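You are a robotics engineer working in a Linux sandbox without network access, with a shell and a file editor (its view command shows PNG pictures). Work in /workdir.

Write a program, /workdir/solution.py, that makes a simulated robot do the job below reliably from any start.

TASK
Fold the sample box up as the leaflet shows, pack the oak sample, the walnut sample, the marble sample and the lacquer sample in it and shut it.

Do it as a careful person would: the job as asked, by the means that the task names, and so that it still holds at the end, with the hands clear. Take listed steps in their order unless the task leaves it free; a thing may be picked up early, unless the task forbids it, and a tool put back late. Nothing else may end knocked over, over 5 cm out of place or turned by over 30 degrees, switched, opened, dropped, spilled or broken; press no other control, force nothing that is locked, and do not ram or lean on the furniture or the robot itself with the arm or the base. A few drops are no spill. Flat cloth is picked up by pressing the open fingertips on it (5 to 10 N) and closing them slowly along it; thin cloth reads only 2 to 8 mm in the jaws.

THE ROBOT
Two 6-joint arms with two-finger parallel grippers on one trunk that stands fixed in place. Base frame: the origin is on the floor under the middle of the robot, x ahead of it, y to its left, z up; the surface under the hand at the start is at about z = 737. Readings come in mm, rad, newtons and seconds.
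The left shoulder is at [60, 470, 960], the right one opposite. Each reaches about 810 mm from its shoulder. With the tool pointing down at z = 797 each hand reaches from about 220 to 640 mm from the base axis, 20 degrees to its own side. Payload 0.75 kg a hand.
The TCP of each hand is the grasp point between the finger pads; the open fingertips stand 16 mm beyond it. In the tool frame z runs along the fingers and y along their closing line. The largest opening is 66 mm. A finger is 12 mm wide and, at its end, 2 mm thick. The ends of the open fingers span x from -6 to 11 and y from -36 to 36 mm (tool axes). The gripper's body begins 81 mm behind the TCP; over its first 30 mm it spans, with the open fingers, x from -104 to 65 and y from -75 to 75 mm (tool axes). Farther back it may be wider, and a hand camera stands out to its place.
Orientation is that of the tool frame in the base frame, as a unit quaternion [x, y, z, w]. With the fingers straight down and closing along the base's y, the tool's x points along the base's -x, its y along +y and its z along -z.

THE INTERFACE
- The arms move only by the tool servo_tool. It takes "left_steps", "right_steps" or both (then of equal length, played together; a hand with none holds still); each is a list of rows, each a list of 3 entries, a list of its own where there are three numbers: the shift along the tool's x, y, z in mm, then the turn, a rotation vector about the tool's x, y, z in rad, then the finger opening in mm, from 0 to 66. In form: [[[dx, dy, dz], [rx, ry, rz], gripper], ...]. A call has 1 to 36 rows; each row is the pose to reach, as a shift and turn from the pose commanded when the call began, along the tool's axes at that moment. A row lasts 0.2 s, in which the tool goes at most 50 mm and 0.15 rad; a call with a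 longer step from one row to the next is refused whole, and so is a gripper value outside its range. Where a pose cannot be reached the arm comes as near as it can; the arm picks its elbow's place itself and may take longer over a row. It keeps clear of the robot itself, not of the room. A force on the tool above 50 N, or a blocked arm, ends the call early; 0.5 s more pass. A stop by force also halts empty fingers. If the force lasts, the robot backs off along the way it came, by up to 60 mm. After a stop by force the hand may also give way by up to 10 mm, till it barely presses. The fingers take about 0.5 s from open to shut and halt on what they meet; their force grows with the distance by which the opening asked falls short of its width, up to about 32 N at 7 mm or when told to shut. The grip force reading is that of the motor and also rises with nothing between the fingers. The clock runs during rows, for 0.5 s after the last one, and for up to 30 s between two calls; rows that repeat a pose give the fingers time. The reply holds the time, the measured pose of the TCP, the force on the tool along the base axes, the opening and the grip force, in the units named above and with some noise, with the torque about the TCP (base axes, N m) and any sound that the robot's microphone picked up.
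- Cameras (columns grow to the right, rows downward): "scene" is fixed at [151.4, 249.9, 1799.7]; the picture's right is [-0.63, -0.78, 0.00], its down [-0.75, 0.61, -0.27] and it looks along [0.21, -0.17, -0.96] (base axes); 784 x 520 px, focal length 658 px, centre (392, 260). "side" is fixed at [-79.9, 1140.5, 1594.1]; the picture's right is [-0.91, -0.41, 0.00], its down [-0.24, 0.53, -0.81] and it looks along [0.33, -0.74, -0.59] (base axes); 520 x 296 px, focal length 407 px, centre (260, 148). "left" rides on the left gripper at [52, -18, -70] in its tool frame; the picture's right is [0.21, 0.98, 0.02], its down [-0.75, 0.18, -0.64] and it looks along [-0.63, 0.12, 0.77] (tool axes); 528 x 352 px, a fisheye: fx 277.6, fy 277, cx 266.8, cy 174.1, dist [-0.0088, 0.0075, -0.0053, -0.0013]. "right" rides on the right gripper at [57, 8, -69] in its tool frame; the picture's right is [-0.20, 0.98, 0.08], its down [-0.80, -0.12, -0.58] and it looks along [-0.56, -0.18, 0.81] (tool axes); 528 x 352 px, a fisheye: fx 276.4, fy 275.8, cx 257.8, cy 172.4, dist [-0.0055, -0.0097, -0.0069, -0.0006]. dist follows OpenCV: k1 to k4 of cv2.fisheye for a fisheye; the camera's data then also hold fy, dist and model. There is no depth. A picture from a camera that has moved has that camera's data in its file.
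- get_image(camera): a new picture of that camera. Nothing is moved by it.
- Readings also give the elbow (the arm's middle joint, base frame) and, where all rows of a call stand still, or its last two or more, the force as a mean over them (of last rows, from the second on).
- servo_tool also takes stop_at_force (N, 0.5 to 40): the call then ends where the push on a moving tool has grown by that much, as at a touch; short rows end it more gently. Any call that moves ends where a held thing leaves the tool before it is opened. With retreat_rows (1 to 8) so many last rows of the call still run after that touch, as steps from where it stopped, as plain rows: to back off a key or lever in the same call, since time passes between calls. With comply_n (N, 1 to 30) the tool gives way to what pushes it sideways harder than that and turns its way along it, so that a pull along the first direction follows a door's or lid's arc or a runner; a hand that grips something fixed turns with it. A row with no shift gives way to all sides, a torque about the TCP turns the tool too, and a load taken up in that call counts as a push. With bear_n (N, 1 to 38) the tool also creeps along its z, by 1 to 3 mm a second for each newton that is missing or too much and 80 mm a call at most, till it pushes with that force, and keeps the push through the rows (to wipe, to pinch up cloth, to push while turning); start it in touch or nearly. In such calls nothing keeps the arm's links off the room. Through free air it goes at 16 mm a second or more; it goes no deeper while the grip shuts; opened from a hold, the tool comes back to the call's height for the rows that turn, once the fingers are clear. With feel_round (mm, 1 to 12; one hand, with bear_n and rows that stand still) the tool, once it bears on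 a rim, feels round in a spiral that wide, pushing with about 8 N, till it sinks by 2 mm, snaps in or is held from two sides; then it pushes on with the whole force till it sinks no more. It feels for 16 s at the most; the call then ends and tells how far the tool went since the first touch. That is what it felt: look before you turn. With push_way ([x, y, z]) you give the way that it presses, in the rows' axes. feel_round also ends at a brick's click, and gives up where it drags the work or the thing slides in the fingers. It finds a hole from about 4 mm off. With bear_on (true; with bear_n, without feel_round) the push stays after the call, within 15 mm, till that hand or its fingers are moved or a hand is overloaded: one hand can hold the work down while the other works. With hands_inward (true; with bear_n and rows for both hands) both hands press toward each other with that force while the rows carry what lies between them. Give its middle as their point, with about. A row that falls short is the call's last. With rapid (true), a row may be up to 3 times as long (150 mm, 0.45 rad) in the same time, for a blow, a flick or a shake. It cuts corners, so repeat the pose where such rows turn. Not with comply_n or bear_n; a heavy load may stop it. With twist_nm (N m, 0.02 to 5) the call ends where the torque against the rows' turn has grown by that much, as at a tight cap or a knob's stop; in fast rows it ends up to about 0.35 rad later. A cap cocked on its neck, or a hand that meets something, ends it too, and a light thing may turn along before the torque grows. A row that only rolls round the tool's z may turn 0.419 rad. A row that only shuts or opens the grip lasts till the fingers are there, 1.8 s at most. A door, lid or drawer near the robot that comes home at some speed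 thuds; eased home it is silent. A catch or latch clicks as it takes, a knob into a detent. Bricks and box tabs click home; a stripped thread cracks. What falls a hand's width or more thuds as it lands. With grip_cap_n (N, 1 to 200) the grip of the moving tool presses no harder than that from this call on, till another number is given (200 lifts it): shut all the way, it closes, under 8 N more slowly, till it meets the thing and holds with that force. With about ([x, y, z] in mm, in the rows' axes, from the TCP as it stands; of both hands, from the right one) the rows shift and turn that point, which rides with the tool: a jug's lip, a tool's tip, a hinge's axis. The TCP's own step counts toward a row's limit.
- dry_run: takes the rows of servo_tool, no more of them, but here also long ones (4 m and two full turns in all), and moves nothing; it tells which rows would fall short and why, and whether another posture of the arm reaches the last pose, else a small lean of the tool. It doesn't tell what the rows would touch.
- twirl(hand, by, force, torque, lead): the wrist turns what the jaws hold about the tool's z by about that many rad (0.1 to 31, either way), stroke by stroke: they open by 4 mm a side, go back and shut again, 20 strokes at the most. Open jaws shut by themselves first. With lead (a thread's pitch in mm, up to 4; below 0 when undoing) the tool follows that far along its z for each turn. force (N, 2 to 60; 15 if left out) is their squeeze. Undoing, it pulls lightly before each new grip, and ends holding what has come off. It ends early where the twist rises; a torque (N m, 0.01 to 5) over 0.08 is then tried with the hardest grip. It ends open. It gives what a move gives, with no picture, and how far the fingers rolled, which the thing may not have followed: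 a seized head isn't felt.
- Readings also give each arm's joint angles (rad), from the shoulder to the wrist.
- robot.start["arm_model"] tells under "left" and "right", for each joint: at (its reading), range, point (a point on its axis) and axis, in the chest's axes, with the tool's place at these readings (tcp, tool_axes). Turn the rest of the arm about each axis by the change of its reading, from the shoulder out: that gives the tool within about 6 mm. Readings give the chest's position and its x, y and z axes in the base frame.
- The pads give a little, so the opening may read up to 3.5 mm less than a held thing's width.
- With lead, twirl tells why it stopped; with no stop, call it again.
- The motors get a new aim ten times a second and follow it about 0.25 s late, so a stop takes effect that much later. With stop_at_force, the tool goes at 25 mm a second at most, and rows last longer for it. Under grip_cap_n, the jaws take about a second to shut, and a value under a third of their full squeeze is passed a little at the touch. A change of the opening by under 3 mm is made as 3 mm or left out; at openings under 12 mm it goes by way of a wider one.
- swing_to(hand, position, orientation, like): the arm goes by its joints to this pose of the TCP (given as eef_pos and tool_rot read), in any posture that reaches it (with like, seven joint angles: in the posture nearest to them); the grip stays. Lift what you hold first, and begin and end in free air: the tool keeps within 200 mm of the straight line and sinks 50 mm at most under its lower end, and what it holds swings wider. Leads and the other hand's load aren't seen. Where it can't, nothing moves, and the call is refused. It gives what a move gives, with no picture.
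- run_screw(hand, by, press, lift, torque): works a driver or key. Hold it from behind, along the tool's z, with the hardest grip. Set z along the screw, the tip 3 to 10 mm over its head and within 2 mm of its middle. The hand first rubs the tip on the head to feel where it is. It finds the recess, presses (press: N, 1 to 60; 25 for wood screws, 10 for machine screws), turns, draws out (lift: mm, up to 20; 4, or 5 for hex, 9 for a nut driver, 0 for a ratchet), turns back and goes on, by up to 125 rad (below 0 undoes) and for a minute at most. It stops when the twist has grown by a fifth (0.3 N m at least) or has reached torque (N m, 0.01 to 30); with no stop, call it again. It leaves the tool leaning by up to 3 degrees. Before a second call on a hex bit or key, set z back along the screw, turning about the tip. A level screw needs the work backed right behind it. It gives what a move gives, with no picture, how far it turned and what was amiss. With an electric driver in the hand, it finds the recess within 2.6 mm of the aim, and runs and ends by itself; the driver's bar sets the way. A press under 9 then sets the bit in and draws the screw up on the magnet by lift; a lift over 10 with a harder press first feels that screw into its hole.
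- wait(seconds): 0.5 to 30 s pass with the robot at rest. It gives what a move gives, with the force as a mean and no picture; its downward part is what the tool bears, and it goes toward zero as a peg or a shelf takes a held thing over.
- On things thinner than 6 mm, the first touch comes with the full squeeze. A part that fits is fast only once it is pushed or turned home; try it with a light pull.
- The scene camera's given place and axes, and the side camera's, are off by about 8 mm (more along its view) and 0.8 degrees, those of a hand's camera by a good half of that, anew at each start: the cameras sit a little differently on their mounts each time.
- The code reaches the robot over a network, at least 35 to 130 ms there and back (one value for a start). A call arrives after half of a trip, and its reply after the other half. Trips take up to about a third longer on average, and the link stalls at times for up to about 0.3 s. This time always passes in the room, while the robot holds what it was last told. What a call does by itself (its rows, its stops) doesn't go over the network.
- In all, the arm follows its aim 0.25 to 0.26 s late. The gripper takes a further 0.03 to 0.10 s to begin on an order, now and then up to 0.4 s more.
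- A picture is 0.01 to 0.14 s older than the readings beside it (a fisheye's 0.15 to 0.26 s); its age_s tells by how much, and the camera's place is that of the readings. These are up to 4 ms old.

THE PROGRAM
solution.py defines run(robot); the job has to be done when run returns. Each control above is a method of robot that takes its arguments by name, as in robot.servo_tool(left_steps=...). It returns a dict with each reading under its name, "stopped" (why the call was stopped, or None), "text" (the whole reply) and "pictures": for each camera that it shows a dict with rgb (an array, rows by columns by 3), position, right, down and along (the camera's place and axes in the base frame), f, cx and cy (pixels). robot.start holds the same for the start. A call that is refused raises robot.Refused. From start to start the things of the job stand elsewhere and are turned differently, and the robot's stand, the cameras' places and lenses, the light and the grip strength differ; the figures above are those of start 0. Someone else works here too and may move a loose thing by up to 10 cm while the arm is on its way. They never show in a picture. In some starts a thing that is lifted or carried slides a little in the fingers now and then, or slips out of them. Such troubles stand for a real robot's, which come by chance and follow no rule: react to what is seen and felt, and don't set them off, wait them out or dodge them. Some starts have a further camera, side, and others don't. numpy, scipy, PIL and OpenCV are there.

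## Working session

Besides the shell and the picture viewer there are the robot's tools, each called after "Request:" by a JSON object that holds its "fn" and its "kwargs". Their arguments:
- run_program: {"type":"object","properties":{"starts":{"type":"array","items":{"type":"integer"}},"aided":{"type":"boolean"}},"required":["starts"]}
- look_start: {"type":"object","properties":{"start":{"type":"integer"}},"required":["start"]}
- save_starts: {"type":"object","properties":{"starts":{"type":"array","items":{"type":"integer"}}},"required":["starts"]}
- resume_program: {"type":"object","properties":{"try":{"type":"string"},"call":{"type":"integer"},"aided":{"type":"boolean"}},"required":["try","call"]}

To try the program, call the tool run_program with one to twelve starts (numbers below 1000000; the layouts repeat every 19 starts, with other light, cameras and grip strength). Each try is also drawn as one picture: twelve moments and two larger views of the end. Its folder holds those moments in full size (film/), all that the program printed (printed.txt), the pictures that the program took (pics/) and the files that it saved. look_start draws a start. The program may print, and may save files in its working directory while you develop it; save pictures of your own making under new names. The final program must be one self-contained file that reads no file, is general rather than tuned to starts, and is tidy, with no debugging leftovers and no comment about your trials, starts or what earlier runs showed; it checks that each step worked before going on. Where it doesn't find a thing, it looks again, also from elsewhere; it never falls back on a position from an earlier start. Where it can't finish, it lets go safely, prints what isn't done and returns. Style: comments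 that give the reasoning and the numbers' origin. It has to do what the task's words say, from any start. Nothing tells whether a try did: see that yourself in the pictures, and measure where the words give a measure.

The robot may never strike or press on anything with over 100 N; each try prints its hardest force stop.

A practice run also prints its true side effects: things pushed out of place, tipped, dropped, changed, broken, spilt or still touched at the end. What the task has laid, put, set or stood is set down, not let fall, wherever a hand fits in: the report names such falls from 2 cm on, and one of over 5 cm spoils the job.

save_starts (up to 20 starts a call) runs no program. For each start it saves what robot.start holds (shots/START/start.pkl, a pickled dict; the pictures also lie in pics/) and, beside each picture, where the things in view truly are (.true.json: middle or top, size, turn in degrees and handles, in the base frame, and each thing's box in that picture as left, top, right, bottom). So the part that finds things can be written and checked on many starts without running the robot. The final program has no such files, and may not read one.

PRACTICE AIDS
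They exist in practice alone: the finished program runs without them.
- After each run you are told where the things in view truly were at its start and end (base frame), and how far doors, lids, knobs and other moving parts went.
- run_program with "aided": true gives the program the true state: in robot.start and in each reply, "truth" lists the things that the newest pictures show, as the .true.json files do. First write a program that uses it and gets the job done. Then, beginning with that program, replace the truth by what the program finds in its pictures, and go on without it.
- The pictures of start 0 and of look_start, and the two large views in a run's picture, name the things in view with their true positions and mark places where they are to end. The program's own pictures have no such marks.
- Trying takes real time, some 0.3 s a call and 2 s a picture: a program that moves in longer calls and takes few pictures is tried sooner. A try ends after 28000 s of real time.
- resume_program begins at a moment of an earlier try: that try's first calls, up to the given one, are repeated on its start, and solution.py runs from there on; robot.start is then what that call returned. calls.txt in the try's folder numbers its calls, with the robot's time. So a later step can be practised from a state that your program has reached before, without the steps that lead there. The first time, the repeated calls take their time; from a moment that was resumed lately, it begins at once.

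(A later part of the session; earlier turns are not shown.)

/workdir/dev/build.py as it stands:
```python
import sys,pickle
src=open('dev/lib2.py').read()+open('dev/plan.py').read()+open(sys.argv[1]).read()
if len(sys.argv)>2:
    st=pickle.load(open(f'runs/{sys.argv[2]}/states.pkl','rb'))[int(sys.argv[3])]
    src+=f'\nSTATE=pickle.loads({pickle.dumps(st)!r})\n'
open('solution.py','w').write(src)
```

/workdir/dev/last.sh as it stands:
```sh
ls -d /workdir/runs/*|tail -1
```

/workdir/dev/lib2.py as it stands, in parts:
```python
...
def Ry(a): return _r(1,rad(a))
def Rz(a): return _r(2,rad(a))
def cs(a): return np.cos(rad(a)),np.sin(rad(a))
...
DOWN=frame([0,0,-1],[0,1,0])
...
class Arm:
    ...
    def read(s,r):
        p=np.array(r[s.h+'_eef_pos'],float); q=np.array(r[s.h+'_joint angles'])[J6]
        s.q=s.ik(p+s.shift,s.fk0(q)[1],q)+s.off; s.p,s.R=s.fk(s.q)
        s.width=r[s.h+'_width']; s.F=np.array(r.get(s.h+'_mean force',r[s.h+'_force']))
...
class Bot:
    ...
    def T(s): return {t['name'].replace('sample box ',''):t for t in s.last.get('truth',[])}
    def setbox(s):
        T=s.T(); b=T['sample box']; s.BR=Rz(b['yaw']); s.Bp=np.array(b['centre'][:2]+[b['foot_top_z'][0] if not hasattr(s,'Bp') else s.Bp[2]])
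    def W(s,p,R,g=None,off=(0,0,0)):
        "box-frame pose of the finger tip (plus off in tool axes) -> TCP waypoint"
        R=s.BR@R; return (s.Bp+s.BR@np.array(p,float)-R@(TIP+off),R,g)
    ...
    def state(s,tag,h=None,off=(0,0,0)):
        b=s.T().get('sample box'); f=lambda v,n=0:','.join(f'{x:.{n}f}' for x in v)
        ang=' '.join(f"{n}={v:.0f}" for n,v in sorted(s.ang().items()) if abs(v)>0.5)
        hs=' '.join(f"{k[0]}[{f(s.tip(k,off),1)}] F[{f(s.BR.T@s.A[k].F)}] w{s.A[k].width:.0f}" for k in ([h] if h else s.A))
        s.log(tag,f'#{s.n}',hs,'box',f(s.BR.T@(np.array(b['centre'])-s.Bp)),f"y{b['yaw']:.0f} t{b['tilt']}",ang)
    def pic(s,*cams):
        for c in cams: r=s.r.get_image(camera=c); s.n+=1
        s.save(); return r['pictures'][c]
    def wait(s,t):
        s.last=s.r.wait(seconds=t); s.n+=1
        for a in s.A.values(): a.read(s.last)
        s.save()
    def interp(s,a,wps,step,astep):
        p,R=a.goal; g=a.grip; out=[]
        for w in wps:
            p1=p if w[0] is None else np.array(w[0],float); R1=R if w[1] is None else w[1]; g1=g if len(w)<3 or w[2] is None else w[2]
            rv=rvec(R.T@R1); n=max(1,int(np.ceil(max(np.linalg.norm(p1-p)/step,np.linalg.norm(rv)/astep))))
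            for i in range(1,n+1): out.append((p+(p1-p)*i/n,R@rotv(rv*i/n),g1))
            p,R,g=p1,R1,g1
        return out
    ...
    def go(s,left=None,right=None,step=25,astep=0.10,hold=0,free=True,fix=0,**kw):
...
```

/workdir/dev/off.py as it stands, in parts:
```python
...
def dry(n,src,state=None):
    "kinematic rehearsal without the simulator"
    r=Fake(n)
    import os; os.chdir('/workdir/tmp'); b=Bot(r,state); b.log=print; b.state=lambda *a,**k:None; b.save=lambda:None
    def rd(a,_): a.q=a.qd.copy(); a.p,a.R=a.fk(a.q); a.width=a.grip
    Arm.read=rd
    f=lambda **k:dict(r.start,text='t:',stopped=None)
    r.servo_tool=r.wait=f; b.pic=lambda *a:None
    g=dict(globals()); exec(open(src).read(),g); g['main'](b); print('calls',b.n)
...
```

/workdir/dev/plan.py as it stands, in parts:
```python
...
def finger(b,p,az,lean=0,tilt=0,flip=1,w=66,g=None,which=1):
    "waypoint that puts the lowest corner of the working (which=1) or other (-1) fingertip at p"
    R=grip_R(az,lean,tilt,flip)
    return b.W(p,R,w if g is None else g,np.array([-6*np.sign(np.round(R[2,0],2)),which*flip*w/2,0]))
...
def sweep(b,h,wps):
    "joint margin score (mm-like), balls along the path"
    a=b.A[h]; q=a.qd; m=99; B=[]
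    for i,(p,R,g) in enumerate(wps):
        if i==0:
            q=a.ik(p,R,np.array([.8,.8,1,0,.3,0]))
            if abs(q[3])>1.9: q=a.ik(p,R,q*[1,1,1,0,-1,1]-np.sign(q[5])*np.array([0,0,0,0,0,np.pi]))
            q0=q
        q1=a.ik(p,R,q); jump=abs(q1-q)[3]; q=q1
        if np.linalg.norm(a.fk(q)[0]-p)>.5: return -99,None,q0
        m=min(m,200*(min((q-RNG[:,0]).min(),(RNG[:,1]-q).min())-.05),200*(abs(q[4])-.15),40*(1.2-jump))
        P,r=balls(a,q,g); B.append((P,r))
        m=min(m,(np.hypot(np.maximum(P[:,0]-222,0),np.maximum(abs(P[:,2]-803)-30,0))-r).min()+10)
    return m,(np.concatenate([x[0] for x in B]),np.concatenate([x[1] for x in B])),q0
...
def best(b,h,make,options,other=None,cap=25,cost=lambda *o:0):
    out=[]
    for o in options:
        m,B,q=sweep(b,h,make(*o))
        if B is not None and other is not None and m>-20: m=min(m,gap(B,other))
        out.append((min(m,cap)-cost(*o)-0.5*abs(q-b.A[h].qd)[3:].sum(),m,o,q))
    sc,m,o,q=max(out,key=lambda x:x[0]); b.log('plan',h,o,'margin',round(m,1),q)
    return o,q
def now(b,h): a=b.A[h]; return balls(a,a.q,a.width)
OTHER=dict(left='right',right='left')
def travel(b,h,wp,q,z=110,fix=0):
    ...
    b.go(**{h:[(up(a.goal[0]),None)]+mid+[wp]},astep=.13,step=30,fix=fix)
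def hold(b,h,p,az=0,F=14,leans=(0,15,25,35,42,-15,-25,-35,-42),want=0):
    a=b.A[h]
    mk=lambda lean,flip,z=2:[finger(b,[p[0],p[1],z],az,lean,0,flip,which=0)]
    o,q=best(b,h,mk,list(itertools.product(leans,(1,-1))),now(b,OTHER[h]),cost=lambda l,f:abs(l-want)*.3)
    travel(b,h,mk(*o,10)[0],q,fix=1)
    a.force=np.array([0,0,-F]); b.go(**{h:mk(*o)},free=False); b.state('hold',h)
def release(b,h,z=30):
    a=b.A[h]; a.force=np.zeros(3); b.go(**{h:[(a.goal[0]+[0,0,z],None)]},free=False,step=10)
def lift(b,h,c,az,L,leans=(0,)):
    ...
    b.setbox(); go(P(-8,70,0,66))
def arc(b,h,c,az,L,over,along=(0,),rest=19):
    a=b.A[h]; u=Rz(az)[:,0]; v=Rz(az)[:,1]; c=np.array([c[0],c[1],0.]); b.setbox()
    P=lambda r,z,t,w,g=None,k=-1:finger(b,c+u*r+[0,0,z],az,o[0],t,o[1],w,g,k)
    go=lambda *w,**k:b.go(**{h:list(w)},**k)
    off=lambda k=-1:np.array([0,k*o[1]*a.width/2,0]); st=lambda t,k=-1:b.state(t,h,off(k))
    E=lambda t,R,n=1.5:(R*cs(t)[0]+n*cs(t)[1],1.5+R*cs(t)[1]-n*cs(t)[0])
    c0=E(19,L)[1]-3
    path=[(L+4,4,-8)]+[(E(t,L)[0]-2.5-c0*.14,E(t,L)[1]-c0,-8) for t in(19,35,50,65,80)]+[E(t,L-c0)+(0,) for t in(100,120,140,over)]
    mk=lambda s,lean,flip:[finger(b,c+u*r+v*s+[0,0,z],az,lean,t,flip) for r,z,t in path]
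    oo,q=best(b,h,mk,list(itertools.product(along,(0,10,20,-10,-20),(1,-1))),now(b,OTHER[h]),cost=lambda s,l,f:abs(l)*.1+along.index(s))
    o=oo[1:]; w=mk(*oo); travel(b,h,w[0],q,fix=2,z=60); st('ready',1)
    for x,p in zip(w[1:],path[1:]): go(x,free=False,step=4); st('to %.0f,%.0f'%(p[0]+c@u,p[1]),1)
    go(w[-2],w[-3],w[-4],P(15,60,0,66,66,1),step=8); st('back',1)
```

Request:
{"fn": "resume_program", "kwargs": {"try": "022_start4", "call": 30, "aided": true}}

```text
start 4: the program ran to its end; ended at 98 s after 11 calls; force stops 0; side effects: sample box is still touched; picture: runs/024_start4/film.png
truly, at the start (base frame, mm): sample box middle [411.0, 119.0, 733.0], turned 6.0 degrees; oak sample middle [558.0, -128.0, 740.0], turned 19.0 degrees; sample box inside top [411.0, 120.0, 734.0], turned 6.0 degrees; walnut sample middle [422.0, -217.0, 740.0], turned -43.0 degrees; marble sample middle [517.0, -280.0, 740.0], turned -156.0 degrees; lacquer sample middle [331.0, -157.0, 740.0], turned 121.0 degrees; sample box left front ear middle [309.0, -6.0, 733.0], turned to -0.0 degrees (shut 90.0, open 0.0); sample box left side middle [296.0, 105.0, 733.0], turned to 0.0 degrees (shut 90.0, open 0.0); sample box front wall middle [424.0, 8.0, 733.0], turned to -0.0 degrees (shut 90.0, open 0.0); sample box wall top middle [427.0, -19.0, 733.0], turned to -0.0 degrees (shut 90.0, open 0.0); sample box inner wall middle [430.0, -45.0, 733.0], turned to 0.0 degrees (shut 90.0, open 0.0); sample box left back ear middle [284.0, 215.0, 733.0], turned to 0.0 degrees (shut 90.0, open 0.0); sample box back wall middle [399.0, 229.0, 733.0], turned to -0.0 degrees (shut 90.0, open 0.0); sample box right front ear middle [539.0, 20.0, 733.0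], turned to -0.0 degrees (shut 90.0, open 0.0); sample box right side middle [526.0, 132.0, 733.0], turned to 0.0 degrees (shut 90.0, open 0.0); sample box left lid wing middle [281.0, 325.0, 733.0], turned to 0.0 degrees (shut 90.0, open 0.0)
truly, at the end (base frame, mm): sample box middle [399.0, 125.0, 733.0], turned 8.0 degrees; oak sample middle [558.0, -128.0, 740.0], turned 19.0 degrees; sample box inside top [399.0, 126.0, 734.0], turned 8.0 degrees; walnut sample middle [422.0, -217.0, 740.0], turned -43.0 degrees; marble sample middle [517.0, -280.0, 740.0], turned -156.0 degrees; lacquer sample middle [331.0, -157.0, 740.0], turned 121.0 degrees; sample box right side middle [491.0, 138.0, 757.0], turned to 87.9 degrees (shut 90.0, open 0.0); sample box front wall middle [415.0, 15.0, 733.0], turned to 0.0 degrees (shut 90.0, open 0.0); sample box wall top middle [419.0, -12.0, 733.0], turned to -0.0 degrees (shut 90.0, open 0.0); sample box right back ear middle [491.0, 244.0, 756.0], turned to -36.5 degrees (shut 90.0, open 0.0); sample box left front ear middle [301.0, -3.0, 733.0], turned to 0.1 degrees (shut 90.0, open 0.0); sample box inner wall middle [423.0, -39.0, 733.0], turned to -0.0 degrees (shut 90.0, open 0.0); sample box left side middle [285.0, 108.0, 733.0], turned to 0.0 degrees (shut 90.0, open 0.0); sample box back wall middle [383.0, 234.0, 733.0], turned to 0.0 degrees (shut 90.0, open 0.0); sample box right front ear middle [523.0, 35.0, 756.0], turned to -36.5 degrees (shut 90.0, open 0.0); sample box left back ear middle [269.0, 217.0, 733.0], turned to 0.0 degrees (shut 90.0, open 0.0)
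truly, parts that move: sample box left front ear turns from 90 (shut) to 0 (open) degrees: -0 at the start, -0 to 0.1 on the way, 0.1 at the end; sample box left side turns from 90 (shut) to 0 (open) degrees: 0 at the start, 0 to 0 on the way, 0 at the end; sample box front wall turns from 90 (shut) to 0 (open) degrees: -0 at the start, -0 to -0 on the way, 0 at the end; sample box wall top turns from 90 (shut) to 0 (open) degrees: -0 at the start, -0 to -0 on the way, -0 at the end; sample box inner wall turns from 90 (shut) to 0 (open) degrees: 0 at the start, 0 to 0 on the way, -0 at the end; sample box left back ear turns from 90 (shut) to 0 (open) degrees: 0 at the start, 0 to 0 on the way, 0 at the end; sample box back wall turns from 90 (shut) to 0 (open) degrees: -0 at the start, -0 to -0 on the way, 0 at the end; sample box right front ear turns from 90 (shut) to 0 (open) degrees: -0 at the start, -71.8 to -0 on the way, -36.5 at the end
```

```bash
cd /workdir && cat $(dev/last.sh)/log.txt
```

```text
s #33 l[76.5,24.8,37.9] F[12,-8,-6] w66 box 0,0,2 y8 t0 RBE=-1 RFE=-1 RS=114
s130 4 #34 l[69.0,24.9,34.3] F[12,-7,-4] w66 box 0,0,2 y8 t0 RBE=-1 RFE=-1 RS=126
s140 8 #35 l[63.8,25.6,30.3] F[13,-8,-2] w66 box -1,0,2 y8 t0 RBE=-2 RFE=-2 RS=135
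s150 12 #36 l[61.5,25.4,27.9] F[9,-4,12] w66 box -1,0,2 y8 t0 RBE=-11 RFE=-11 RS=140
s155 18 #37 l[59.5,25.6,24.8] F[12,-5,19] w66 box -1,0,2 y8 t0 RBE=-23 RFE=-23 RS=146
s160 24 #38 l[58.1,25.5,23.2] F[10,-3,21] w66 box -1,0,2 y8 t0 RBE=-34 RFE=-34 RS=149
s160 30 #39 l[54.7,25.8,16.9] F[9,-3,19] w66 box -1,0,2 y9 t0 RBE=-72 RFE=-72 RS=160
free #40 l[79.4,22.8,35.3] F[-8,7,3] w66 box -1,1,2 y8 t0 RBE=-36 RFE=-36 RS=88
free #41 l[80.2,22.7,35.7] F[-9,7,2] w66 box -1,1,2 y8 t0 RBE=-36 RFE=-36 RS=88
```

```bash
cd /workdir
python - <<'E'
s=open('dev/plan.py').read()
s=s.replace("for t in(100,120,140,over)]","for t in(100,115,(115+over)/2,over)]")
s=s.replace("""    for x,p in zip(w[1:],path[1:]): go(x,free=False,step=4); st('to %.0f,%.0f'%(p[0]+c@u,p[1]),1)
""","""    go(*w[1:6],free=False,step=5); st('80',1)
    for x,t in zip(w[6:],(100,115,(115+over)/2,over)):
        F=t/20; a.force=b.BR@(-F*cs(t)[1]*u+[0,0,F*cs(t)[0]]); go(x,free=False,step=5); st(f'to {t}',1)
    a.force=np.zeros(3)
""")
s=s.replace("P(15,60,0,66,66,1),step=8)","(w[-4][0]+b.BR@(u*22)+[0,0,25],None),step=8)")
s=s.replace("want=0):","want=0,w=66):").replace("az,lean,0,flip,which=0)","az,lean,0,flip,w,which=0)")
s+='''
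def post_R(ldir,lean,roll): return Rz(ldir)@Ry(lean)@Rz(-ldir)@Rz(roll)@DOWN
def ear(b,h,sx,sy,sig,over=155,r=35):
    a=b.A[h]; b.setbox(); S=Ry(sx*(90-sig)); H=np.array([91.5*sx,83*sy,1.5])
    d=b.BR.T@(a.sh-b.Bp)-H; home=np.degrees(np.arctan2(d[1],d[0]))
    def P(phi,z,o,n=11):
        co,si=cs(phi); R=post_R(*o)
        return b.W(H+S@[sx*(-r*si+n*co),sy*(r*co+n*si),z],R,0,np.array([0,0,-14]))
    mk=lambda *o:[P(p,46,o) for p in(-15,30,70,110,over)]
    o,q=best(b,h,mk,list(itertools.product((home,90*np.sign(home)),(0,10,20,30),(0,45,90,-45,-90))),now(b,OTHER[h]),cost=lambda d,l,r:l*.3)
    travel(b,h,P(-18,46,o),q,z=90,fix=1)
    b.go(**{h:[P(p,46,o) for p in np.linspace(0,over,10)]},free=False,step=7); b.state('ear',h)
    b.go(**{h:[P(p,46,o) for p in(130,100,70,50)]+[P(50,85,o)]},step=12); b.state('free',h)
def strip(f,t,s,n=1.5):
    "point s along the inner wall, n off it, for front wall angle f and top angle t: (outward, up)"
    e=lambda a:np.array(cs(a)); return np.array([0,1.5])+48.1*e(f)+6.9*e(f+t/2)+s*e(f+t)+n*e(f+t-90)
def front_up(b,h):
    a=b.A[h]; b.setbox()
    path=[(107,4)]+[strip(f,t,46.5)-[2+9*.2,9] for f,t in((0,12),(7,20),(15,28),(30,42),(45,50))]+[strip(f,t,36) for f,t in((60,55),(75,60),(88,70),(90,85))]
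    mk=lambda lean,tilt,flip:[finger(b,[0,-86.5-r,z],-90,lean,tilt,flip) for r,z in path]
    o,q=best(b,h,mk,list(itertools.product((0,10,-10),(-12,-20),(1,-1))),now(b,OTHER[h]),cost=lambda l,t,f:abs(l)*.2-t*.1)
    w=mk(*o); travel(b,h,w[0],q,fix=2); off=np.array([0,o[2]*33,0])
    for i in range(1,len(w),3): b.go(**{h:w[i:i+3]},free=False,step=6); b.state('to %.0f,%.0f'%(-86.5-path[i+2][0],path[i+2][1]),h,off)
    b.go(**{h:w[:4:-1]+[finger(b,[0,-160,80],-90,*o),finger(b,[0,-160,115],-90,*o)]},step=12); b.state('back',h,off)
def roll(b,h,tilt=-15):
    a=b.A[h]; b.setbox()
    path=[(75,70,50)]+[tuple(strip(f,t,32,n))+(50,) for f,t,n in((45,20,7),(58,35,7),(72,50,4),(85,70,3),(90,90,1.5))]
    for t in(105,120,135,150,165): r,z=strip(90,t,30); path.append((r,z,(2-r)/cs(tilt)[0]))
    P=lambda r,z,w,o,g=None,t=tilt:finger(b,[0,-86.5-r,z],-90,o[0],t,o[1],w,g,-1)
    mk=lambda *o:[P(*p,o) for p in path]
    o,q=best(b,h,mk,list(itertools.product((0,10,-10),(1,-1))),now(b,OTHER[h]),cost=lambda l,f:abs(l)*.2)
    w=mk(*o); travel(b,h,w[0],q,fix=1,z=125); off=lambda:np.array([0,-o[1]*a.width/2,0])
    for i,(x,p) in enumerate(zip(w[1:],path[1:])):
        if i>=5: x=P(*p,o,None,tilt*(9-i)/5)
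        b.go(**{h:[x]},free=False,step=5,grip_cap_n=200); b.state('to %.0f,%.0f,%.0f'%(-86.5-p[0],p[1],p[2]),h,off())
        if i in(4,6): b.pic('left')
    b.go(**{h:[P(-8.4,22,10,o,0,0)]},free=False,step=5,hold=3); b.state('pinch',h,off())
    b.go(**{h:[P(-8.4,22,10,o,40,0)]},free=False,step=5,hold=3); b.state('open',h,off())
    b.go(**{h:[P(-8.4,90,10,o,40,0)]}); b.state('up',h,off()); b.pic('left')
'''
open('dev/plan.py','w').write(s)
E
cat > dev/e16.py <<'E'
def main(b):
    b.go(right=[([420,-200,950],DOWN,66)])
    lift(b,'left',(-91.5,0),180,48)
    lift(b,'left',(91.5,0),0,48)
    b.go(left=[b.W([0,150,130],Rz(-60)@DOWN,66)])
    hold(b,'right',(0,-60),want=-30,w=50)
    arc(b,'left',(91.5,0),0,48,137,along=(20,40,60))
    arc(b,'left',(-91.5,0),180,48,137,along=(-20,-40,-60))
    ear(b,'left',1,1,72); ear(b,'left',-1,1,72)
    release(b,'right',80); b.go(right=[b.W([0,-220,130],b.BR.T@b.A['right'].goal[1],66)])
    hold(b,'right',(0,-170),want=-35)
    ear(b,'left',1,-1,72); ear(b,'left',-1,-1,72)
    release(b,'right',80); b.go(left=[b.W([0,150,130],Rz(-60)@DOWN,66)]); b.pic('left')
E
python dev/off.py 4 dev/e16.py; python dev/build.py dev/e16.py
```

```text
plan left (0, 1) margin 3.2 [0.984 0.633 1.743 0.    0.766 2.66 ]
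plan left (0, 1) margin 14.6 [ 0.634  1.052  0.882  0.     1.208 -0.832]
plan right (-35, 1) margin 24.9 [0.838 1.047 1.027 0.675 0.751 1.873]
plan left (20, 20, 1) margin 29.7 [ 0.476  0.938  1.141  0.433  1.022 -1.186]
plan left (-20, 0, -1) margin -6.9 [ 1.028  0.555  1.886 -0.21   0.651 -0.274]
plan left (np.float64(143.14364122246033), 0, -45) margin 44.2 [ 0.45   0.795  1.319  0.     1.028 -0.231]
plan left (np.float64(126.1131476252777), 0, -90) margin 13.2 [ 0.861  0.354  2.191  0.     0.597 -0.605]
plan right (-35, 1) margin 48.0 [0.668 0.843 1.465 0.88  0.68  1.473]
plan left (np.float64(130.74806988232922), 30, -90) margin 29.9 [ 0.746  1.018  0.969  0.008  0.631 -0.725]
plan left (np.float64(115.23029725521945), 0, -90) margin 21.2 [ 1.107  0.858  1.193  0.     1.091 -0.359]
calls 71
```

Request:
{"fn": "run_program", "kwargs": {"starts": [4], "aided": true}}

```text
start 4: the program ran to its end; ended at 160 s after 69 calls; force stops 0; side effects: none; picture: runs/025_start4/film.png
truly, at the start (base frame, mm): sample box middle [411.0, 119.0, 733.0], turned 6.0 degrees; oak sample middle [558.0, -128.0, 740.0], turned 19.0 degrees; sample box inside top [411.0, 120.0, 734.0], turned 6.0 degrees; walnut sample middle [422.0, -217.0, 740.0], turned -43.0 degrees; marble sample middle [517.0, -280.0, 740.0], turned -156.0 degrees; lacquer sample middle [331.0, -157.0, 740.0], turned 121.0 degrees; sample box left front ear middle [309.0, -6.0, 733.0], turned to -0.0 degrees (shut 90.0, open 0.0); sample box left side middle [296.0, 105.0, 733.0], turned to 0.0 degrees (shut 90.0, open 0.0); sample box front wall middle [424.0, 8.0, 733.0], turned to -0.0 degrees (shut 90.0, open 0.0); sample box wall top middle [427.0, -19.0, 733.0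], turned to -0.0 degrees (shut 90.0, open 0.0); sample box inner wall middle [430.0, -45.0, 733.0], turned to 0.0 degrees (shut 90.0, open 0.0); sample box left back ear middle [284.0, 215.0, 733.0], turned to 0.0 degrees (shut 90.0, open 0.0); sample box back wall middle [399.0, 229.0, 733.0], turned to -0.0 degrees (shut 90.0, open 0.0); sample box right front ear middle [539.0, 20.0, 733.0], turned to -0.0 degrees (shut 90.0, open 0.0); sample box right side middle [526.0, 132.0, 733.0], turned to 0.0 degrees (shut 90.0, open 0.0); sample box left lid wing middle [281.0, 325.0, 733.0], turned to 0.0 degrees (shut 90.0, open 0.0)
truly, at the end (base frame, mm): sample box middle [402.0, 117.0, 733.0], turned 6.0 degrees; oak sample middle [558.0, -128.0, 740.0], turned 19.0 degrees; sample box inside top [402.0, 119.0, 734.0], turned 6.0 degrees; walnut sample middle [422.0, -217.0, 740.0], turned -43.0 degrees; marble sample middle [517.0, -280.0, 740.0], turned -156.0 degrees; lacquer sample middle [331.0, -157.0, 740.0], turned 121.0 degrees; sample box inner wall middle [420.0, -47.0, 733.0], turned to 0.0 degrees (shut 90.0, open 0.0); sample box wall top middle [417.0, -20.0, 733.0], turned to -0.0 degrees (shut 90.0, open 0.0); sample box front wall middle [414.0, 7.0, 733.0], turned to 0.0 degrees (shut 90.0, open 0.0); sample box right front ear middle [490.0, 36.0, 767.0], turned to 76.2 degrees (shut 90.0, open 0.0); sample box left front ear middle [332.0, 17.0, 768.0], turned to 73.2 degrees (shut 90.0, open 0.0); sample box left back ear middle [310.0, 198.0, 767.0], turned to 73.3 degrees (shut 90.0, open 0.0); sample box back wall middle [390.0, 227.0, 733.0], turned to -0.0 degrees (shut 90.0, open 0.0); sample box right back ear middle [472.0, 214.0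, 766.0], turned to 78.3 degrees (shut 90.0, open 0.0); sample box lid middle [378.0, 332.0, 733.0], turned to 0.0 degrees (shut 90.0, open 0.0); sample box left lid wing middle [273.0, 323.0, 733.0], turned to 0.0 degrees (shut 90.0, open 0.0)
truly, parts that move: sample box left front ear turns from 90 (shut) to 0 (open) degrees: -0 at the start, -0 to 144.9 on the way, 73.2 at the end; sample box left side turns from 90 (shut) to 0 (open) degrees: 0 at the start, 0 to 126.3 on the way, 57.8 at the end; sample box front wall turns from 90 (shut) to 0 (open) degrees: -0 at the start, -0 to 0.2 on the way, 0 at the end; sample box wall top turns from 90 (shut) to 0 (open) degrees: -0 at the start, -0.1 to -0 on the way, -0 at the end; sample box inner wall turns from 90 (shut) to 0 (open) degrees: 0 at the start, 0 to 0.1 on the way, 0 at the end; sample box left back ear turns from 90 (shut) to 0 (open) degrees: 0 at the start, 0 to 143.8 on the way, 73.3 at the end; sample box back wall turns from 90 (shut) to 0 (open) degrees: -0 at the start, -0.3 to -0 on the way, -0 at the end; sample box right front ear turns from 90 (shut) to 0 (open) degrees: -0 at the start, -0.1 to 148.6 on the way, 76.2 at the end
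```

```bash
cd /workdir && grep -v ^plan $(dev/last.sh)/log.txt
```

```text
shut d8 #6 l[-83.9,-0.5,1.8] F[-4,7,16] w56 box -1,-1,2 y6 t0 
tilt #7 l[-83.6,-0.8,3.0] F[-9,8,18] w52 box -1,-1,2 y6 t0 LS=52
open #8 l[-78.8,0.5,8.2] F[7,-9,-6] w66 box 3,1,2 y7 t0 LS=22
shut d8 #15 l[88.1,1.7,2.5] F[14,-11,5] w52 box 3,-0,2 y7 t0 LS=22
tilt #16 l[89.0,4.3,3.4] F[-2,0,14] w25 box -2,0,2 y8 t0 LS=22 RS=15
open #17 l[84.4,-0.5,9.5] F[-11,10,2] w66 box -8,-2,2 y7 t0 LS=22 RS=15
shut d8 #21 l[87.3,1.1,2.2] F[8,-5,5] w49 box 0,1,2 y7 t0 LS=22 RS=15
tilt #22 l[86.2,2.5,3.5] F[-0,2,19] w42 box -5,2,2 y7 t0 LS=22 RS=60
open #23 l[80.6,-0.6,8.8] F[-10,10,2] w66 box -8,-1,2 y7 t0 LS=22 RS=27
hold #28 r[0.4,-56.4,4.0] F[-12,-10,17] w50 box 1,2,2 y7 t0 LS=22 RS=27
ready #31 l[145.7,13.6,7.6] F[-3,2,3] w66 box 1,-0,2 y7 t0 LS=22 RS=27
80 #32 l[98.2,20.1,29.2] F[15,-8,-10] w66 box -1,2,2 y8 t0 LS=22 RS=76
to 100 #33 l[85.2,21.6,30.5] F[15,-6,-8] w66 box -3,2,2 y8 t0 LS=22 RS=98
to 115 #34 l[77.0,22.2,28.8] F[16,-6,-6] w66 box -4,3,2 y9 t0 LS=22 RS=113
to 126.0 #35 l[71.6,22.5,26.3] F[17,-6,-7] w66 box -4,3,2 y9 t0 LS=22 RS=125
to 137 #36 l[67.9,22.6,23.7] F[16,-6,-5] w66 box -4,3,2 y9 t0 LS=22 RS=134
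back #37 l[105.6,14.6,62.3] F[-0,1,-5] w66 box -4,3,2 y9 t0 LS=22 RS=68
ready #40 l[-143.6,20.4,2.5] F[2,-8,-6] w66 box 0,0,2 y9 t0 LS=22 RS=68
80 #41 l[-104.5,20.7,32.7] F[-7,3,-0] w66 box 3,-0,2 y8 t0 LS=69 RS=68
to 100 #42 l[-87.2,20.1,36.4] F[-9,8,-0] w66 box 6,-2,2 y7 t0 LS=90 RS=68
to 115 #43 l[-77.2,20.0,35.7] F[-10,9,4] w66 box 8,-2,2 y6 t0 LS=102 RS=68
to 126.0 #44 l[-70.4,20.1,33.7] F[-9,8,6] w66 box 8,-2,2 y6 t0 LS=113 RS=68
to 137 #45 l[-63.5,19.5,30.1] F[-7,7,8] w66 box 8,-2,2 y6 t0 LS=126 RS=68
back #46 l[-108.7,20.8,61.5] F[5,-9,-6] w66 box 8,-2,2 y6 t0 LS=63 RS=68
ear #49 l[84.3,58.4,39.5] F[-8,10,4] w0 box 0,0,2 y7 t0 LS=63 RBE=155 RS=72
free #50 l[97.9,113.0,73.4] F[0,-1,-6] w0 box 0,0,2 y7 t0 LS=63 RBE=78 RS=66
ear #53 l[-79.7,55.4,38.2] F[-5,8,2] w0 box 0,0,2 y7 t0 LBE=144 LS=66 RBE=78 RS=66
free #54 l[-98.4,112.9,71.7] F[5,-8,-4] w0 box 0,0,2 y7 t0 LBE=73 LS=60 RS=66
hold #59 r[-1.5,-165.8,3.9] F[-1,-4,14] w66 box -1,-2,2 y7 t0 LBE=73 LS=60
ear #62 l[85.9,-64.6,42.5] F[6,-9,-4] w0 box -1,1,2 y7 t0 LBE=73 LS=60 RBE=78 RFE=149 RS=65
free #63 l[101.6,-122.3,74.4] F[0,-2,-6] w0 box -1,1,2 y7 t0 LS=60 RBE=78 RFE=76 RS=61
ear #65 l[-81.1,-56.6,40.0] F[6,-11,-4] w0 box 1,-0,2 y7 t0 LBE=73 LFE=145 LS=62 RBE=78 RFE=76 RS=61
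free #66 l[-96.8,-113.9,74.3] F[6,-15,-4] w0 box 1,-0,2 y7 t0 LBE=73 LFE=73 LS=58 RBE=78 RFE=76 RS=61
```

```bash
cd /workdir && cat > dev/e17.py <<'E'
def main(b):
    lift(b,'right',(0,-138),-90,50)
    hold(b,'left',(0,25),want=25,w=66)
    front_up(b,'right')
    roll(b,'right')
E
python dev/off.py 4 dev/e17.py 025_start4 69; python dev/build.py dev/e17.py 025_start4 69
```

```text
plan right (0, -1) margin -99 [0.866 1.037 0.914 0.    1.191 0.761]
UNREACHABLE right [425.39  -17.907 748.27 ] [ 0.893  1.206  0.574 -0.014  1.445  0.795]Traceback (most recent call last):
  File "/workdir/dev/off.py", line 25, in <module>
    dry(int(sys.argv[1]),'/workdir/'+sys.argv[2],pickle.load(open(f'/workdir/runs/{sys.argv[3]}/states.pkl','rb'))[int(sys.argv[4])] if len(sys.argv)>3 else None)
    ~~~^^^^^^^^^^^^^^^^^^^^^^^^^^^^^^^^^^^^^^^^^^^^^^^^^^^^^^^^^^^^^^^^^^^^^^^^^^^^^^^^^^^^^^^^^^^^^^^^^^^^^^^^^^^^^^^^^^^^^^^^^^^^^^^^^^^^^^^^^^^^^^^^^^^^^^^^^^^
  File "/workdir/dev/off.py", line 23, in dry
    g=dict(globals()); exec(open(src).read(),g); g['main'](b); print('calls',b.n)
                                                 ~~~~~~~~~^^^
  File "<string>", line 2, in main
  File "<string>", line 71, in lift
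  File "<string>", line 63, in <lambda>
  File "<string>", line 135, in go
Stop
```

```bash
cd /workdir && cat > dev/e17.py <<'E'
def main(b):
    b.go(right=[([400,-200,900],DOWN,66)])
    lift(b,'left',(0,-138),-90,50,leans=(0,10,-10,15,-15))
    hold(b,'left',(0,35),want=-25,w=66)
    front_up(b,'right')
    roll(b,'right')
E
python dev/off.py 4 dev/e17.py 025_start4 69; python dev/build.py dev/e17.py 025_start4 69
```

```text
plan left (0, -1) margin -99 [0.944 1.388 0.2   0.    1.554 1.049]
UNREACHABLE left [406.457 -12.727 841.   ] [ 0.957  1.236  0.206 -0.022  1.723  1.053]Traceback (most recent call last):
  File "/workdir/dev/off.py", line 25, in <module>
    dry(int(sys.argv[1]),'/workdir/'+sys.argv[2],pickle.load(open(f'/workdir/runs/{sys.argv[3]}/states.pkl','rb'))[int(sys.argv[4])] if len(sys.argv)>3 else None)
    ~~~^^^^^^^^^^^^^^^^^^^^^^^^^^^^^^^^^^^^^^^^^^^^^^^^^^^^^^^^^^^^^^^^^^^^^^^^^^^^^^^^^^^^^^^^^^^^^^^^^^^^^^^^^^^^^^^^^^^^^^^^^^^^^^^^^^^^^^^^^^^^^^^^^^^^^^^^^^^
  File "/workdir/dev/off.py", line 23, in dry
    g=dict(globals()); exec(open(src).read(),g); g['main'](b); print('calls',b.n)
                                                 ~~~~~~~~~^^^
  File "<string>", line 3, in main
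  File "<string>", line 66, in lift
  File "<string>", line 49, in travel
  File "<string>", line 135, in go
Stop
```

```bash
cd /workdir && cat >> dev/plan.py <<'E'
def front_lift(b,h,tilt=-20):
    a=b.A[h]; b.setbox()
    path=[(108,8),(107,-1),(96,-1)]+[strip(f,t,46.5,0)-[5,1] for f,t in((5,5),(12,15),(20,25),(25,30))]
    mk=lambda lean,flip:[finger(b,[0,-86.5-r,z],-90,lean,tilt,flip,40) for r,z in path]
    o,q=best(b,h,mk,list(itertools.product((0,10,-10),(1,-1))),now(b,OTHER[h]),cost=lambda l,f:abs(l)*.5)
    w=mk(*o); travel(b,h,w[0],q,fix=2); st=lambda t:b.state(t,h,np.array([0,o[1]*20,0]))
    a.force=np.array([0,0,-6.]); b.go(**{h:w[1:2]},free=False); st('down')
    a.force=b.BR@np.array([0,5,-5.]); b.go(**{h:w[2:3]},free=False,step=4); st('edge')
    a.force=b.BR@np.array([0,2,0.]); b.go(**{h:w[3:]},free=False,step=8); st('up')
    a.force=np.zeros(3); b.go(**{h:[finger(b,[0,-200,60],-90,o[0],tilt,o[1],40)]}); st('back')
E
cat > dev/e17.py <<'E'
def main(b):
    hold(b,'left',(0,35),want=25,w=66)
    front_lift(b,'right')
    front_up(b,'right')
    roll(b,'right')
E
python dev/off.py 4 dev/e17.py 025_start4 69 2>&1 | grep -E '^(plan|UNR|calls)'; python dev/build.py dev/e17.py 025_start4 69
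```

```text
plan left (25, 1) margin 48.0 [ 0.617  0.606  1.897  0.786  0.457 -1.515]
plan right (0, -1) margin 47.2 [0.734 0.826 1.349 0.397 0.796 0.373]
plan right (-10, -20, -1) margin -45.3 [0.795 0.783 1.444 0.279 0.572 0.511]
plan right (0, -1) margin 0.7 [0.747 0.74  1.309 0.258 0.95  0.506]
UNREACHABLE right [418.718  45.564 786.756] [0.902 1.207 0.451 0.184 1.362 0.772]
```

```bash
cd /workdir && cat >> dev/plan.py <<'E'
def drag(b,h,p,d,turn=0,want=0):
    b.setbox(); hold(b,h,p,F=10,want=want); a=b.A[h]
    b.go(**{h:[(a.goal[0]+np.array(d),Rz(turn)@a.goal[1])]},free=False,step=6); release(b,h,70); b.state('dragged',h); b.setbox()
def pick(b,h,name):
    t=b.T()[name+' sample']; c=b.BR.T@(np.array(t['centre'])-b.Bp); az=t['yaw']-np.degrees(np.arctan2(b.BR[1,0],b.BR[0,0]))
    mk=lambda lean,flip,z=4,g=66:[finger(b,[c[0],c[1],z],az,lean,0,flip,g,which=0)]
    o,q=best(b,h,mk,list(itertools.product((0,15,-15,30,-30),(1,-1))),now(b,OTHER[h]),cost=lambda l,f:abs(l)*.3)
    travel(b,h,mk(*o,26)[0],q,fix=1); b.go(**{h:mk(*o)}); b.go(**{h:mk(*o,4,0)},hold=4,grip_cap_n=200); b.state('picked',h); b.go(**{h:mk(*o,40,0)})
E
cat > dev/e17.py <<'E'
def main(b):
    b.go(right=[([380,-230,900],DOWN,66)]); b.last=dict(b.last,truth=b.r.get_image(camera='right')['truth']+b.last['truth']); b.n+=1
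    pick(b,'right','lacquer'); a=b.A['right']; p=a.goal[0]+[0,-90,0]
    b.go(right=[(p,None),(p-[0,0,36],None)]); b.go(right=[(None,None,66)],hold=3); b.go(right=[(p+[0,0,60],None)])
    drag(b,'left',(0,35),(0,-80,0),-6)
    hold(b,'left',(0,60),want=35,w=56)
    front_lift(b,'right')
    front_up(b,'right')
    roll(b,'right')
E
python - <<'E'
s=open('/workdir/dev/off.py').read()
s=s.replace("r.servo_tool=r.wait=f;","r.servo_tool=r.wait=r.get_image=f;")
open('/workdir/dev/off.py','w').write(s)
E
cat > dev/e18.py <<'E'
def main(b):
    t=b.T()['sample box']; t['centre']=[402,38,733]; t['yaw']=1; b.setbox()
    hold(b,'left',(0,60),want=35,w=56)
    front_lift(b,'right')
    front_up(b,'right')
    roll(b,'right')
E
python dev/off.py 4 dev/e18.py 025_start4 69 2>&1 | grep -E '^(plan|UNR|calls)'; python dev/build.py dev/e17.py 025_start4 69
```

```text
plan left (35, 1) margin 48.0 [ 0.64   0.697  1.789  1.117  0.529 -1.871]
plan right (0, -1) margin 46.6 [0.64  0.633 1.75  0.506 0.611 0.226]
plan right (0, -20, -1) margin 6.7 [0.664 0.649 1.713 0.488 0.621 0.269]
plan right (0, -1) margin 46.9 [0.655 0.524 1.718 0.305 0.765 0.431]
calls 95
```

Request:
{"fn": "resume_program", "kwargs": {"try": "025_start4", "call": 69, "aided": true}}

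```text
start 4: the program ran to its end; ended at 241 s after 48 calls; force stops 0; side effects: sample box is still touched; sample box inner is still touched; sample box right back ear is still touched; sample box left back ear is still touched; picture: runs/026_start4/film.png
truly, at the start (base frame, mm): sample box middle [411.0, 119.0, 733.0], turned 6.0 degrees; oak sample middle [558.0, -128.0, 740.0], turned 19.0 degrees; sample box inside top [411.0, 120.0, 734.0], turned 6.0 degrees; walnut sample middle [422.0, -217.0, 740.0], turned -43.0 degrees; marble sample middle [517.0, -280.0, 740.0], turned -156.0 degrees; lacquer sample middle [331.0, -157.0, 740.0], turned 121.0 degrees; sample box left front ear middle [309.0, -6.0, 733.0], turned to -0.0 degrees (shut 90.0, open 0.0); sample box left side middle [296.0, 105.0, 733.0], turned to 0.0 degrees (shut 90.0, open 0.0); sample box front wall middle [424.0, 8.0, 733.0], turned to -0.0 degrees (shut 90.0, open 0.0); sample box wall top middle [427.0, -19.0, 733.0], turned to -0.0 degrees (shut 90.0, open 0.0); sample box inner wall middle [430.0, -45.0, 733.0], turned to 0.0 degrees (shut 90.0, open 0.0); sample box left back ear middle [284.0, 215.0, 733.0], turned to 0.0 degrees (shut 90.0, open 0.0); sample box back wall middle [399.0, 229.0, 733.0], turned to -0.0 degrees (shut 90.0, open 0.0); sample box right front ear middle [539.0, 20.0, 733.0], turned to -0.0 degrees (shut 90.0, open 0.0); sample box right side middle [526.0, 132.0, 733.0], turned to 0.0 degrees (shut 90.0, open 0.0); sample box left lid wing middle [281.0, 325.0, 733.0], turned to 0.0 degrees (shut 90.0, open 0.0)
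truly, at the end (base frame, mm): sample box middle [406.0, 34.0, 733.0], turned 1.0 degrees; oak sample middle [558.0, -128.0, 740.0], turned 19.0 degrees; sample box inside top [406.0, 36.0, 734.0], turned 1.0 degrees; walnut sample middle [422.0, -217.0, 740.0], turned -43.0 degrees; marble sample middle [517.0, -280.0, 740.0], turned -156.0 degrees; lacquer sample middle [331.0, -248.0, 740.0], turned 121.0 degrees; sample box inner wall middle [408.0, -41.0, 804.0], turned to 2.6 degrees (shut 90.0, open 0.0); sample box back wall middle [404.0, 145.0, 733.0], turned to 0.0 degrees (shut 90.0, open 0.0); sample box wall top middle [408.0, -58.0, 783.0], turned to 46.5 degrees (shut 90.0, open 0.0); sample box front wall middle [408.0, -56.0, 757.0], turned to 81.2 degrees (shut 90.0, open 0.0); sample box right back ear middle [482.0, 126.0, 765.0], turned to 73.5 degrees (shut 90.0, open 0.0); sample box left back ear middle [323.0, 125.0, 766.0], turned to 68.7 degrees (shut 90.0, open 0.0); sample box right front ear middle [482.0, -47.0, 766.0], turned to 91.8 degrees (shut 90.0, open 0.0); sample box left front ear middle [330.0, -49.0, 768.0], turned to 94.0 degrees (shut 90.0, open 0.0); sample box right side middle [507.0, 36.0, 755.0], turned to 66.7 degrees (shut 90.0, open 0.0); sample box left side middle [303.0, 32.0, 753.0], turned to 59.7 degrees (shut 90.0, open 0.0)
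truly, parts that move: sample box left front ear turns from 90 (shut) to 0 (open) degrees: -0 at the start, -0 to 144.9 on the way, 94 at the end; sample box left side turns from 90 (shut) to 0 (open) degrees: 0 at the start, 0 to 126.3 on the way, 59.7 at the end; sample box front wall turns from 90 (shut) to 0 (open) degrees: -0 at the start, -0 to 104.7 on the way, 81.2 at the end; sample box wall top turns from 90 (shut) to 0 (open) degrees: -0 at the start, -0.1 to 80.4 on the way, 46.5 at the end; sample box inner wall turns from 90 (shut) to 0 (open) degrees: 0 at the start, -1.4 to 14.2 on the way, 2.6 at the end; sample box left back ear turns from 90 (shut) to 0 (open) degrees: 0 at the start, 0 to 143.8 on the way, 68.7 at the end; sample box back wall turns from 90 (shut) to 0 (open) degrees: -0 at the start, -0.3 to -0 on the way, 0 at the end; sample box right front ear turns from 90 (shut) to 0 (open) degrees: -0 at the start, -0.1 to 148.6 on the way, 91.8 at the end
```

```bash
cd /workdir && cat $(dev/last.sh)/log.txt | sed -E 's/ [LR]BE=[0-9]+//g'
```

```text
plan right (0, 1) margin 44.3 [0.856 0.587 1.835 0.    0.72  0.315]
picked #75 r[-102.7,-263.5,4.2] F[-6,-5,6] w46 box 1,-1,2 y6 t0 LFE=73
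plan left (0, 1) margin 48.0 [ 0.754  0.704  1.6    0.     0.838 -0.712]
hold #82 l[-0.9,36.8,2.3] F[-1,2,17] w66 box 0,0,2 y6 t0 LFE=73 LS=58 RFE=76 RS=61
dragged #84 l[-9.5,-45.7,72.5] F[0,-1,-6] w66 box -9,-77,2 y1 t0 LFE=73 LS=58 RFE=76 RS=61
plan left (35, 1) margin 48.0 [ 0.64   0.694  1.795  1.122  0.528 -1.878]
hold #87 l[2.1,55.2,7.3] F[-11,8,20] w56 box 3,-4,2 y1 t0 LFE=73 LS=60 RFE=76 RS=64
plan right (0, -1) margin 46.6 [0.632 0.632 1.751 0.507 0.613 0.217]
down #91 r[-1.9,-194.3,0.3] F[-10,-9,12] w40 box 1,-1,2 y1 t0 LFE=73 LS=60 RFE=76 RS=64
edge #92 r[-1.5,-192.5,0.6] F[-23,-32,26] w43 box 1,-1,2 y1 t0 LFE=73 LS=60 RFE=76 RS=64
up #93 r[1.7,-158.4,65.0] F[-2,-6,-5] w40 box 1,-1,2 y1 t0 FW=23 IW=14 LFE=73 LS=60 RFE=76 RS=64 WT=22
back #94 r[2.3,-199.6,60.9] F[10,6,-2] w40 box 2,-1,2 y1 t0 FW=4 IW=-1 LFE=73 LS=60 RFE=76 RS=64 WT=4
plan right (0, -20, -1) margin 11.9 [0.652 0.651 1.71  0.489 0.626 0.257]
to -170,39 #97 r[1.2,-174.0,38.3] F[-1,-5,-5] w66 box 0,0,2 y1 t0 FW=16 IW=6 LFE=73 LS=60 RFE=76 RS=64 WT=14
to -97,83 #98 r[1.7,-97.1,86.7] F[-9,-11,3] w66 box 0,0,2 y1 t0 FW=61 IW=12 LFE=73 LS=60 RFE=76 RS=64 WT=37
to -46,59 #99 r[1.6,-40.8,72.0] F[-9,-9,9] w66 box 0,0,2 y1 t0 FW=98 IW=13 LFE=125 LS=60 RFE=124 RS=64 WT=42
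back #100 r[0.7,-159.6,116.6] F[-0,-0,-6] w66 box 0,0,2 y1 t0 FW=49 IW=2 LFE=73 LS=60 RFE=76 RS=64 WT=20
plan right (0, -1) margin 46.9 [0.642 0.526 1.715 0.307 0.77  0.417]
to -144,67,50 #102 r[-0.5,-143.8,66.9] F[-8,-5,1] w50 box 0,0,2 y1 t0 FW=49 IW=2 LFE=73 LS=60 RFE=76 RS=64 WT=20
to -119,81,50 #103 r[-0.0,-119.5,80.3] F[-8,-7,1] w50 box 0,0,2 y1 t0 FW=63 IW=2 LFE=74 LS=60 RFE=76 RS=64 WT=20
to -87,83,50 #104 r[0.1,-86.1,83.5] F[-8,-9,2] w50 box 0,0,2 y1 t0 FW=81 IW=3 LFE=87 LS=60 RFE=86 RS=64 WT=25
to -60,72,50 #105 r[0.1,-58.0,75.2] F[-10,-9,4] w50 box 0,0,2 y1 t0 FW=97 IW=6 LFE=114 LS=60 RFE=113 RS=64 WT=33
to -50,56,50 #106 r[0.1,-45.3,64.9] F[-9,-9,8] w50 box 0,0,2 y1 t0 FW=104 IW=10 LFE=133 LS=60 RFE=133 RS=64 WT=42
to -52,47,38 #108 r[0.1,-44.2,60.9] F[-9,-9,10] w38 box 0,0,2 y1 t0 FW=103 IW=13 LFE=137 LS=60 RFE=139 RS=64 WT=47
to -54,39,36 #109 r[0.2,-43.0,59.5] F[-12,-9,14] w36 box 0,0,2 y1 t0 FW=105 IW=13 LFE=139 LS=60 RFE=142 RS=66 WT=48
to -58,32,32 #111 r[0.4,-43.2,58.8] F[-6,-5,19] w32 box 0,0,2 y1 t0 FW=104 IW=13 LFE=140 LS=60 RFE=143 RS=66 WT=50
to -64,26,26 #112 r[0.3,-44.4,58.1] F[-12,-8,21] w26 box 0,0,2 y1 t0 FW=102 IW=14 LFE=140 LS=60 RFE=143 RS=66 WT=53
to -70,22,19 #113 r[0.5,-46.7,57.6] F[-10,-5,22] w20 box 0,0,2 y1 t0 FW=99 IW=14 LFE=140 LS=60 RFE=143 RS=66 WT=58
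pinch #114 r[0.7,-62.5,57.5] F[5,14,14] w0 box 0,0,2 y1 t0 FW=79 IW=10 LFE=134 LS=60 RFE=134 RS=66 WT=80
open #115 r[0.6,-48.3,55.3] F[1,6,10] w40 box 0,0,2 y1 t0 FW=96 IW=7 LFE=144 LS=60 RFE=147 RS=67 WT=70
up #116 r[0.5,-63.2,89.2] F[-1,-1,-4] w40 box 0,0,2 y1 t0 FW=82 IW=3 LFE=96 LS=60 RFE=93 RS=67 WT=46
```

```bash
cd /workdir && python - <<'E'
s=open('dev/plan.py').read()
i=s.index('def arc('); j=s.index('def post_R')
s=s[:i]+'''def arc(b,h,c,az,L,over,along=(0,),rest=19,Fend=6,pause=0):
    a=b.A[h]; u=Rz(az)[:,0]; v=Rz(az)[:,1]; c=np.array([c[0],c[1],0.]); b.setbox()
    go=lambda *w,**k:b.go(**{h:list(w)},**k)
    E=lambda t,R,n=1.5:(R*cs(t)[0]+n*cs(t)[1],1.5+R*cs(t)[1]-n*cs(t)[0])
    c0=11; ts=(100,115,130,140,150,over)
    path=[(L+4,6,-8)]+[(E(t,L)[0]-2.5-c0*.14,E(t,L)[1]-c0,-8) for t in(19,35,50,65,80)]+[E(t,L-c0)+(0,) for t in ts]
    mk=lambda s,lean,flip:[finger(b,c+u*r+v*s+[0,0,z],az,lean,t,flip,30) for r,z,t in path]
    o,q=best(b,h,mk,list(itertools.product(along,(0,10,20,30,-10,-20,-30),(1,-1))),now(b,OTHER[h]),cost=lambda s,l,f:abs(l)*.1+along.index(s))
    st=lambda t:b.state(t,h,np.array([0,o[2]*15,0]))
    w=mk(*o); travel(b,h,w[0],q,fix=2,z=70); st('ready')
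    a.force=b.BR@(-2*u); go(*w[1:6],free=False,step=5); st('80')
    for x,t in zip(w[6:],ts):
        F=np.interp(t,[130,150,160],[5,Fend*.7,Fend]); a.force=b.BR@(-F*cs(t)[1]*u*.8+[0,0,F*cs(t)[0]]); go(x,free=False,step=5); st(f'to {t}')
        if pause and t==130:
            b.wait(30); b.wait(30); a.force=np.zeros(3); go(w[7],w[6],w[5],w[4],w[3],free=False); st('creep'); go(*w[4:9],free=False,step=6)
    a.force=np.zeros(3)
    go(*w[-2:5:-1],(w[6][0]+b.BR@(u*18)+[0,0,2],None),(w[6][0]+b.BR@(u*18)+[0,0,30],None),step=8,free=False); st('back')
'''+s[j:]
open('dev/plan.py','w').write(s)
E
cat > dev/e19.py <<'E'
def main(b):
    if hasattr(b.r,'Refused'):
        pick(b,'right','lacquer'); a=b.A['right']; p=a.goal[0]+[0,-90,0]
        b.go(right=[(p,None),(p-[0,0,36],None)]); b.go(right=[(None,None,66)],hold=3); b.go(right=[(p+[0,0,100],None)])
        drag(b,'left',(0,35),(0,-70,0),-6)
    else:
        t=b.T()['sample box']; t['centre']=[411,49,733]; t['yaw']=1; b.setbox(); b.go(right=[([330,-250,900],DOWN,66)])
    lift(b,'left',(-91.5,20),180,48)
    lift(b,'left',(91.5,65),0,48)
    b.go(left=[b.W([0,150,130],Rz(-60)@DOWN,66)])
    hold(b,'right',(0,-30),az=90,want=0,w=66,F=18)
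    arc(b,'left',(91.5,0),0,48,163,along=(40,60,70),Fend=30,pause=1)
    arc(b,'left',(-91.5,0),180,48,168,along=(-40,-60,-70),Fend=30)
    ear(b,'left',1,1,88); ear(b,'left',-1,1,88)
    release(b,'right',80); b.go(right=[b.W([0,-220,130],b.BR.T@b.A['right'].goal[1],66)])
    hold(b,'left',(0,140),want=10)
    ear(b,'right',1,-1,88); ear(b,'right',-1,-1,88)
    release(b,'left',80); b.go(right=[b.W([0,-220,130],b.BR.T@b.A['right'].goal[1],66)]); b.pic('left')
E
sed -i 's/for p in(-15,30,70,110,over)\]/for p in(-60,-15,30,70,110,over)]/; s/travel(b,h,P(-18,46,o),q,z=90,fix=1)/travel(b,h,P(-70,46,o),q,z=90,fix=1)/; s/np.linspace(0,over,10)/np.linspace(-50,over,13)/' dev/plan.py
python dev/off.py 4 dev/e19.py 2>&1 | grep -E '^(plan|UNR|calls|.*Error)'; python dev/build.py dev/e19.py
```

```text
plan left (0, 1) margin 2.0 [1.034 0.713 1.576 0.    0.852 2.622]
plan left (0, 1) margin 3.9 [ 0.655  1.095  0.794  0.     1.252 -0.899]
plan right (25, 1) margin 30.5 [ 1.071  1.019  1.019 -0.474  0.934  1.306]
plan left (70, 30, 1) margin 26.3 [ 0.453  1.04   0.988  0.609  1.064 -1.353]
plan left (-60, -20, -1) margin -16.8 [ 0.996  0.484  2.103  0.363  0.198 -0.925]
plan left (np.float64(90.0), 20, -45) margin 23.2 [ 0.496  0.899  1.13   0.37   0.969 -0.461]
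plan left (np.float64(90.0), 30, 90) margin 8.0 [0.813 0.393 2.238 1.278 0.36  1.213]
plan left (15, -1) margin 48.0 [0.585 0.61  1.824 0.392 0.593 1.859]
plan right (np.float64(-136.41109003837047), 20, -45) margin 23.9 [0.722 1.052 0.822 0.024 0.919 1.479]
plan right (np.float64(-121.99410502187328), 0, -90) margin 21.0 [1.086 0.687 1.505 0.    0.949 2.64 ]
calls 79
```

```bash
cd /workdir && sed -i 's/P\[:,0\]-222,0/P[:,0]-192,0/' dev/plan.py && python dev/off.py 4 dev/e19.py 2>&1 | grep -E '^(plan|UNR|calls|.*Error)' | head -5; python dev/build.py dev/e19.py
```

```text
plan left (0, 1) margin 15.3 [1.034 0.713 1.576 0.    0.852 2.622]
plan left (0, 1) margin 3.9 [ 0.655  1.095  0.794  0.     1.252 -0.899]
plan right (25, 1) margin 30.5 [ 1.071  1.019  1.019 -0.474  0.934  1.306]
plan left (70, 30, 1) margin 26.3 [ 0.453  1.04   0.988  0.609  1.064 -1.353]
plan left (-60, -30, -1) margin 4.7 [ 0.934  0.483  2.208 -1.287 -0.202  0.674]
```

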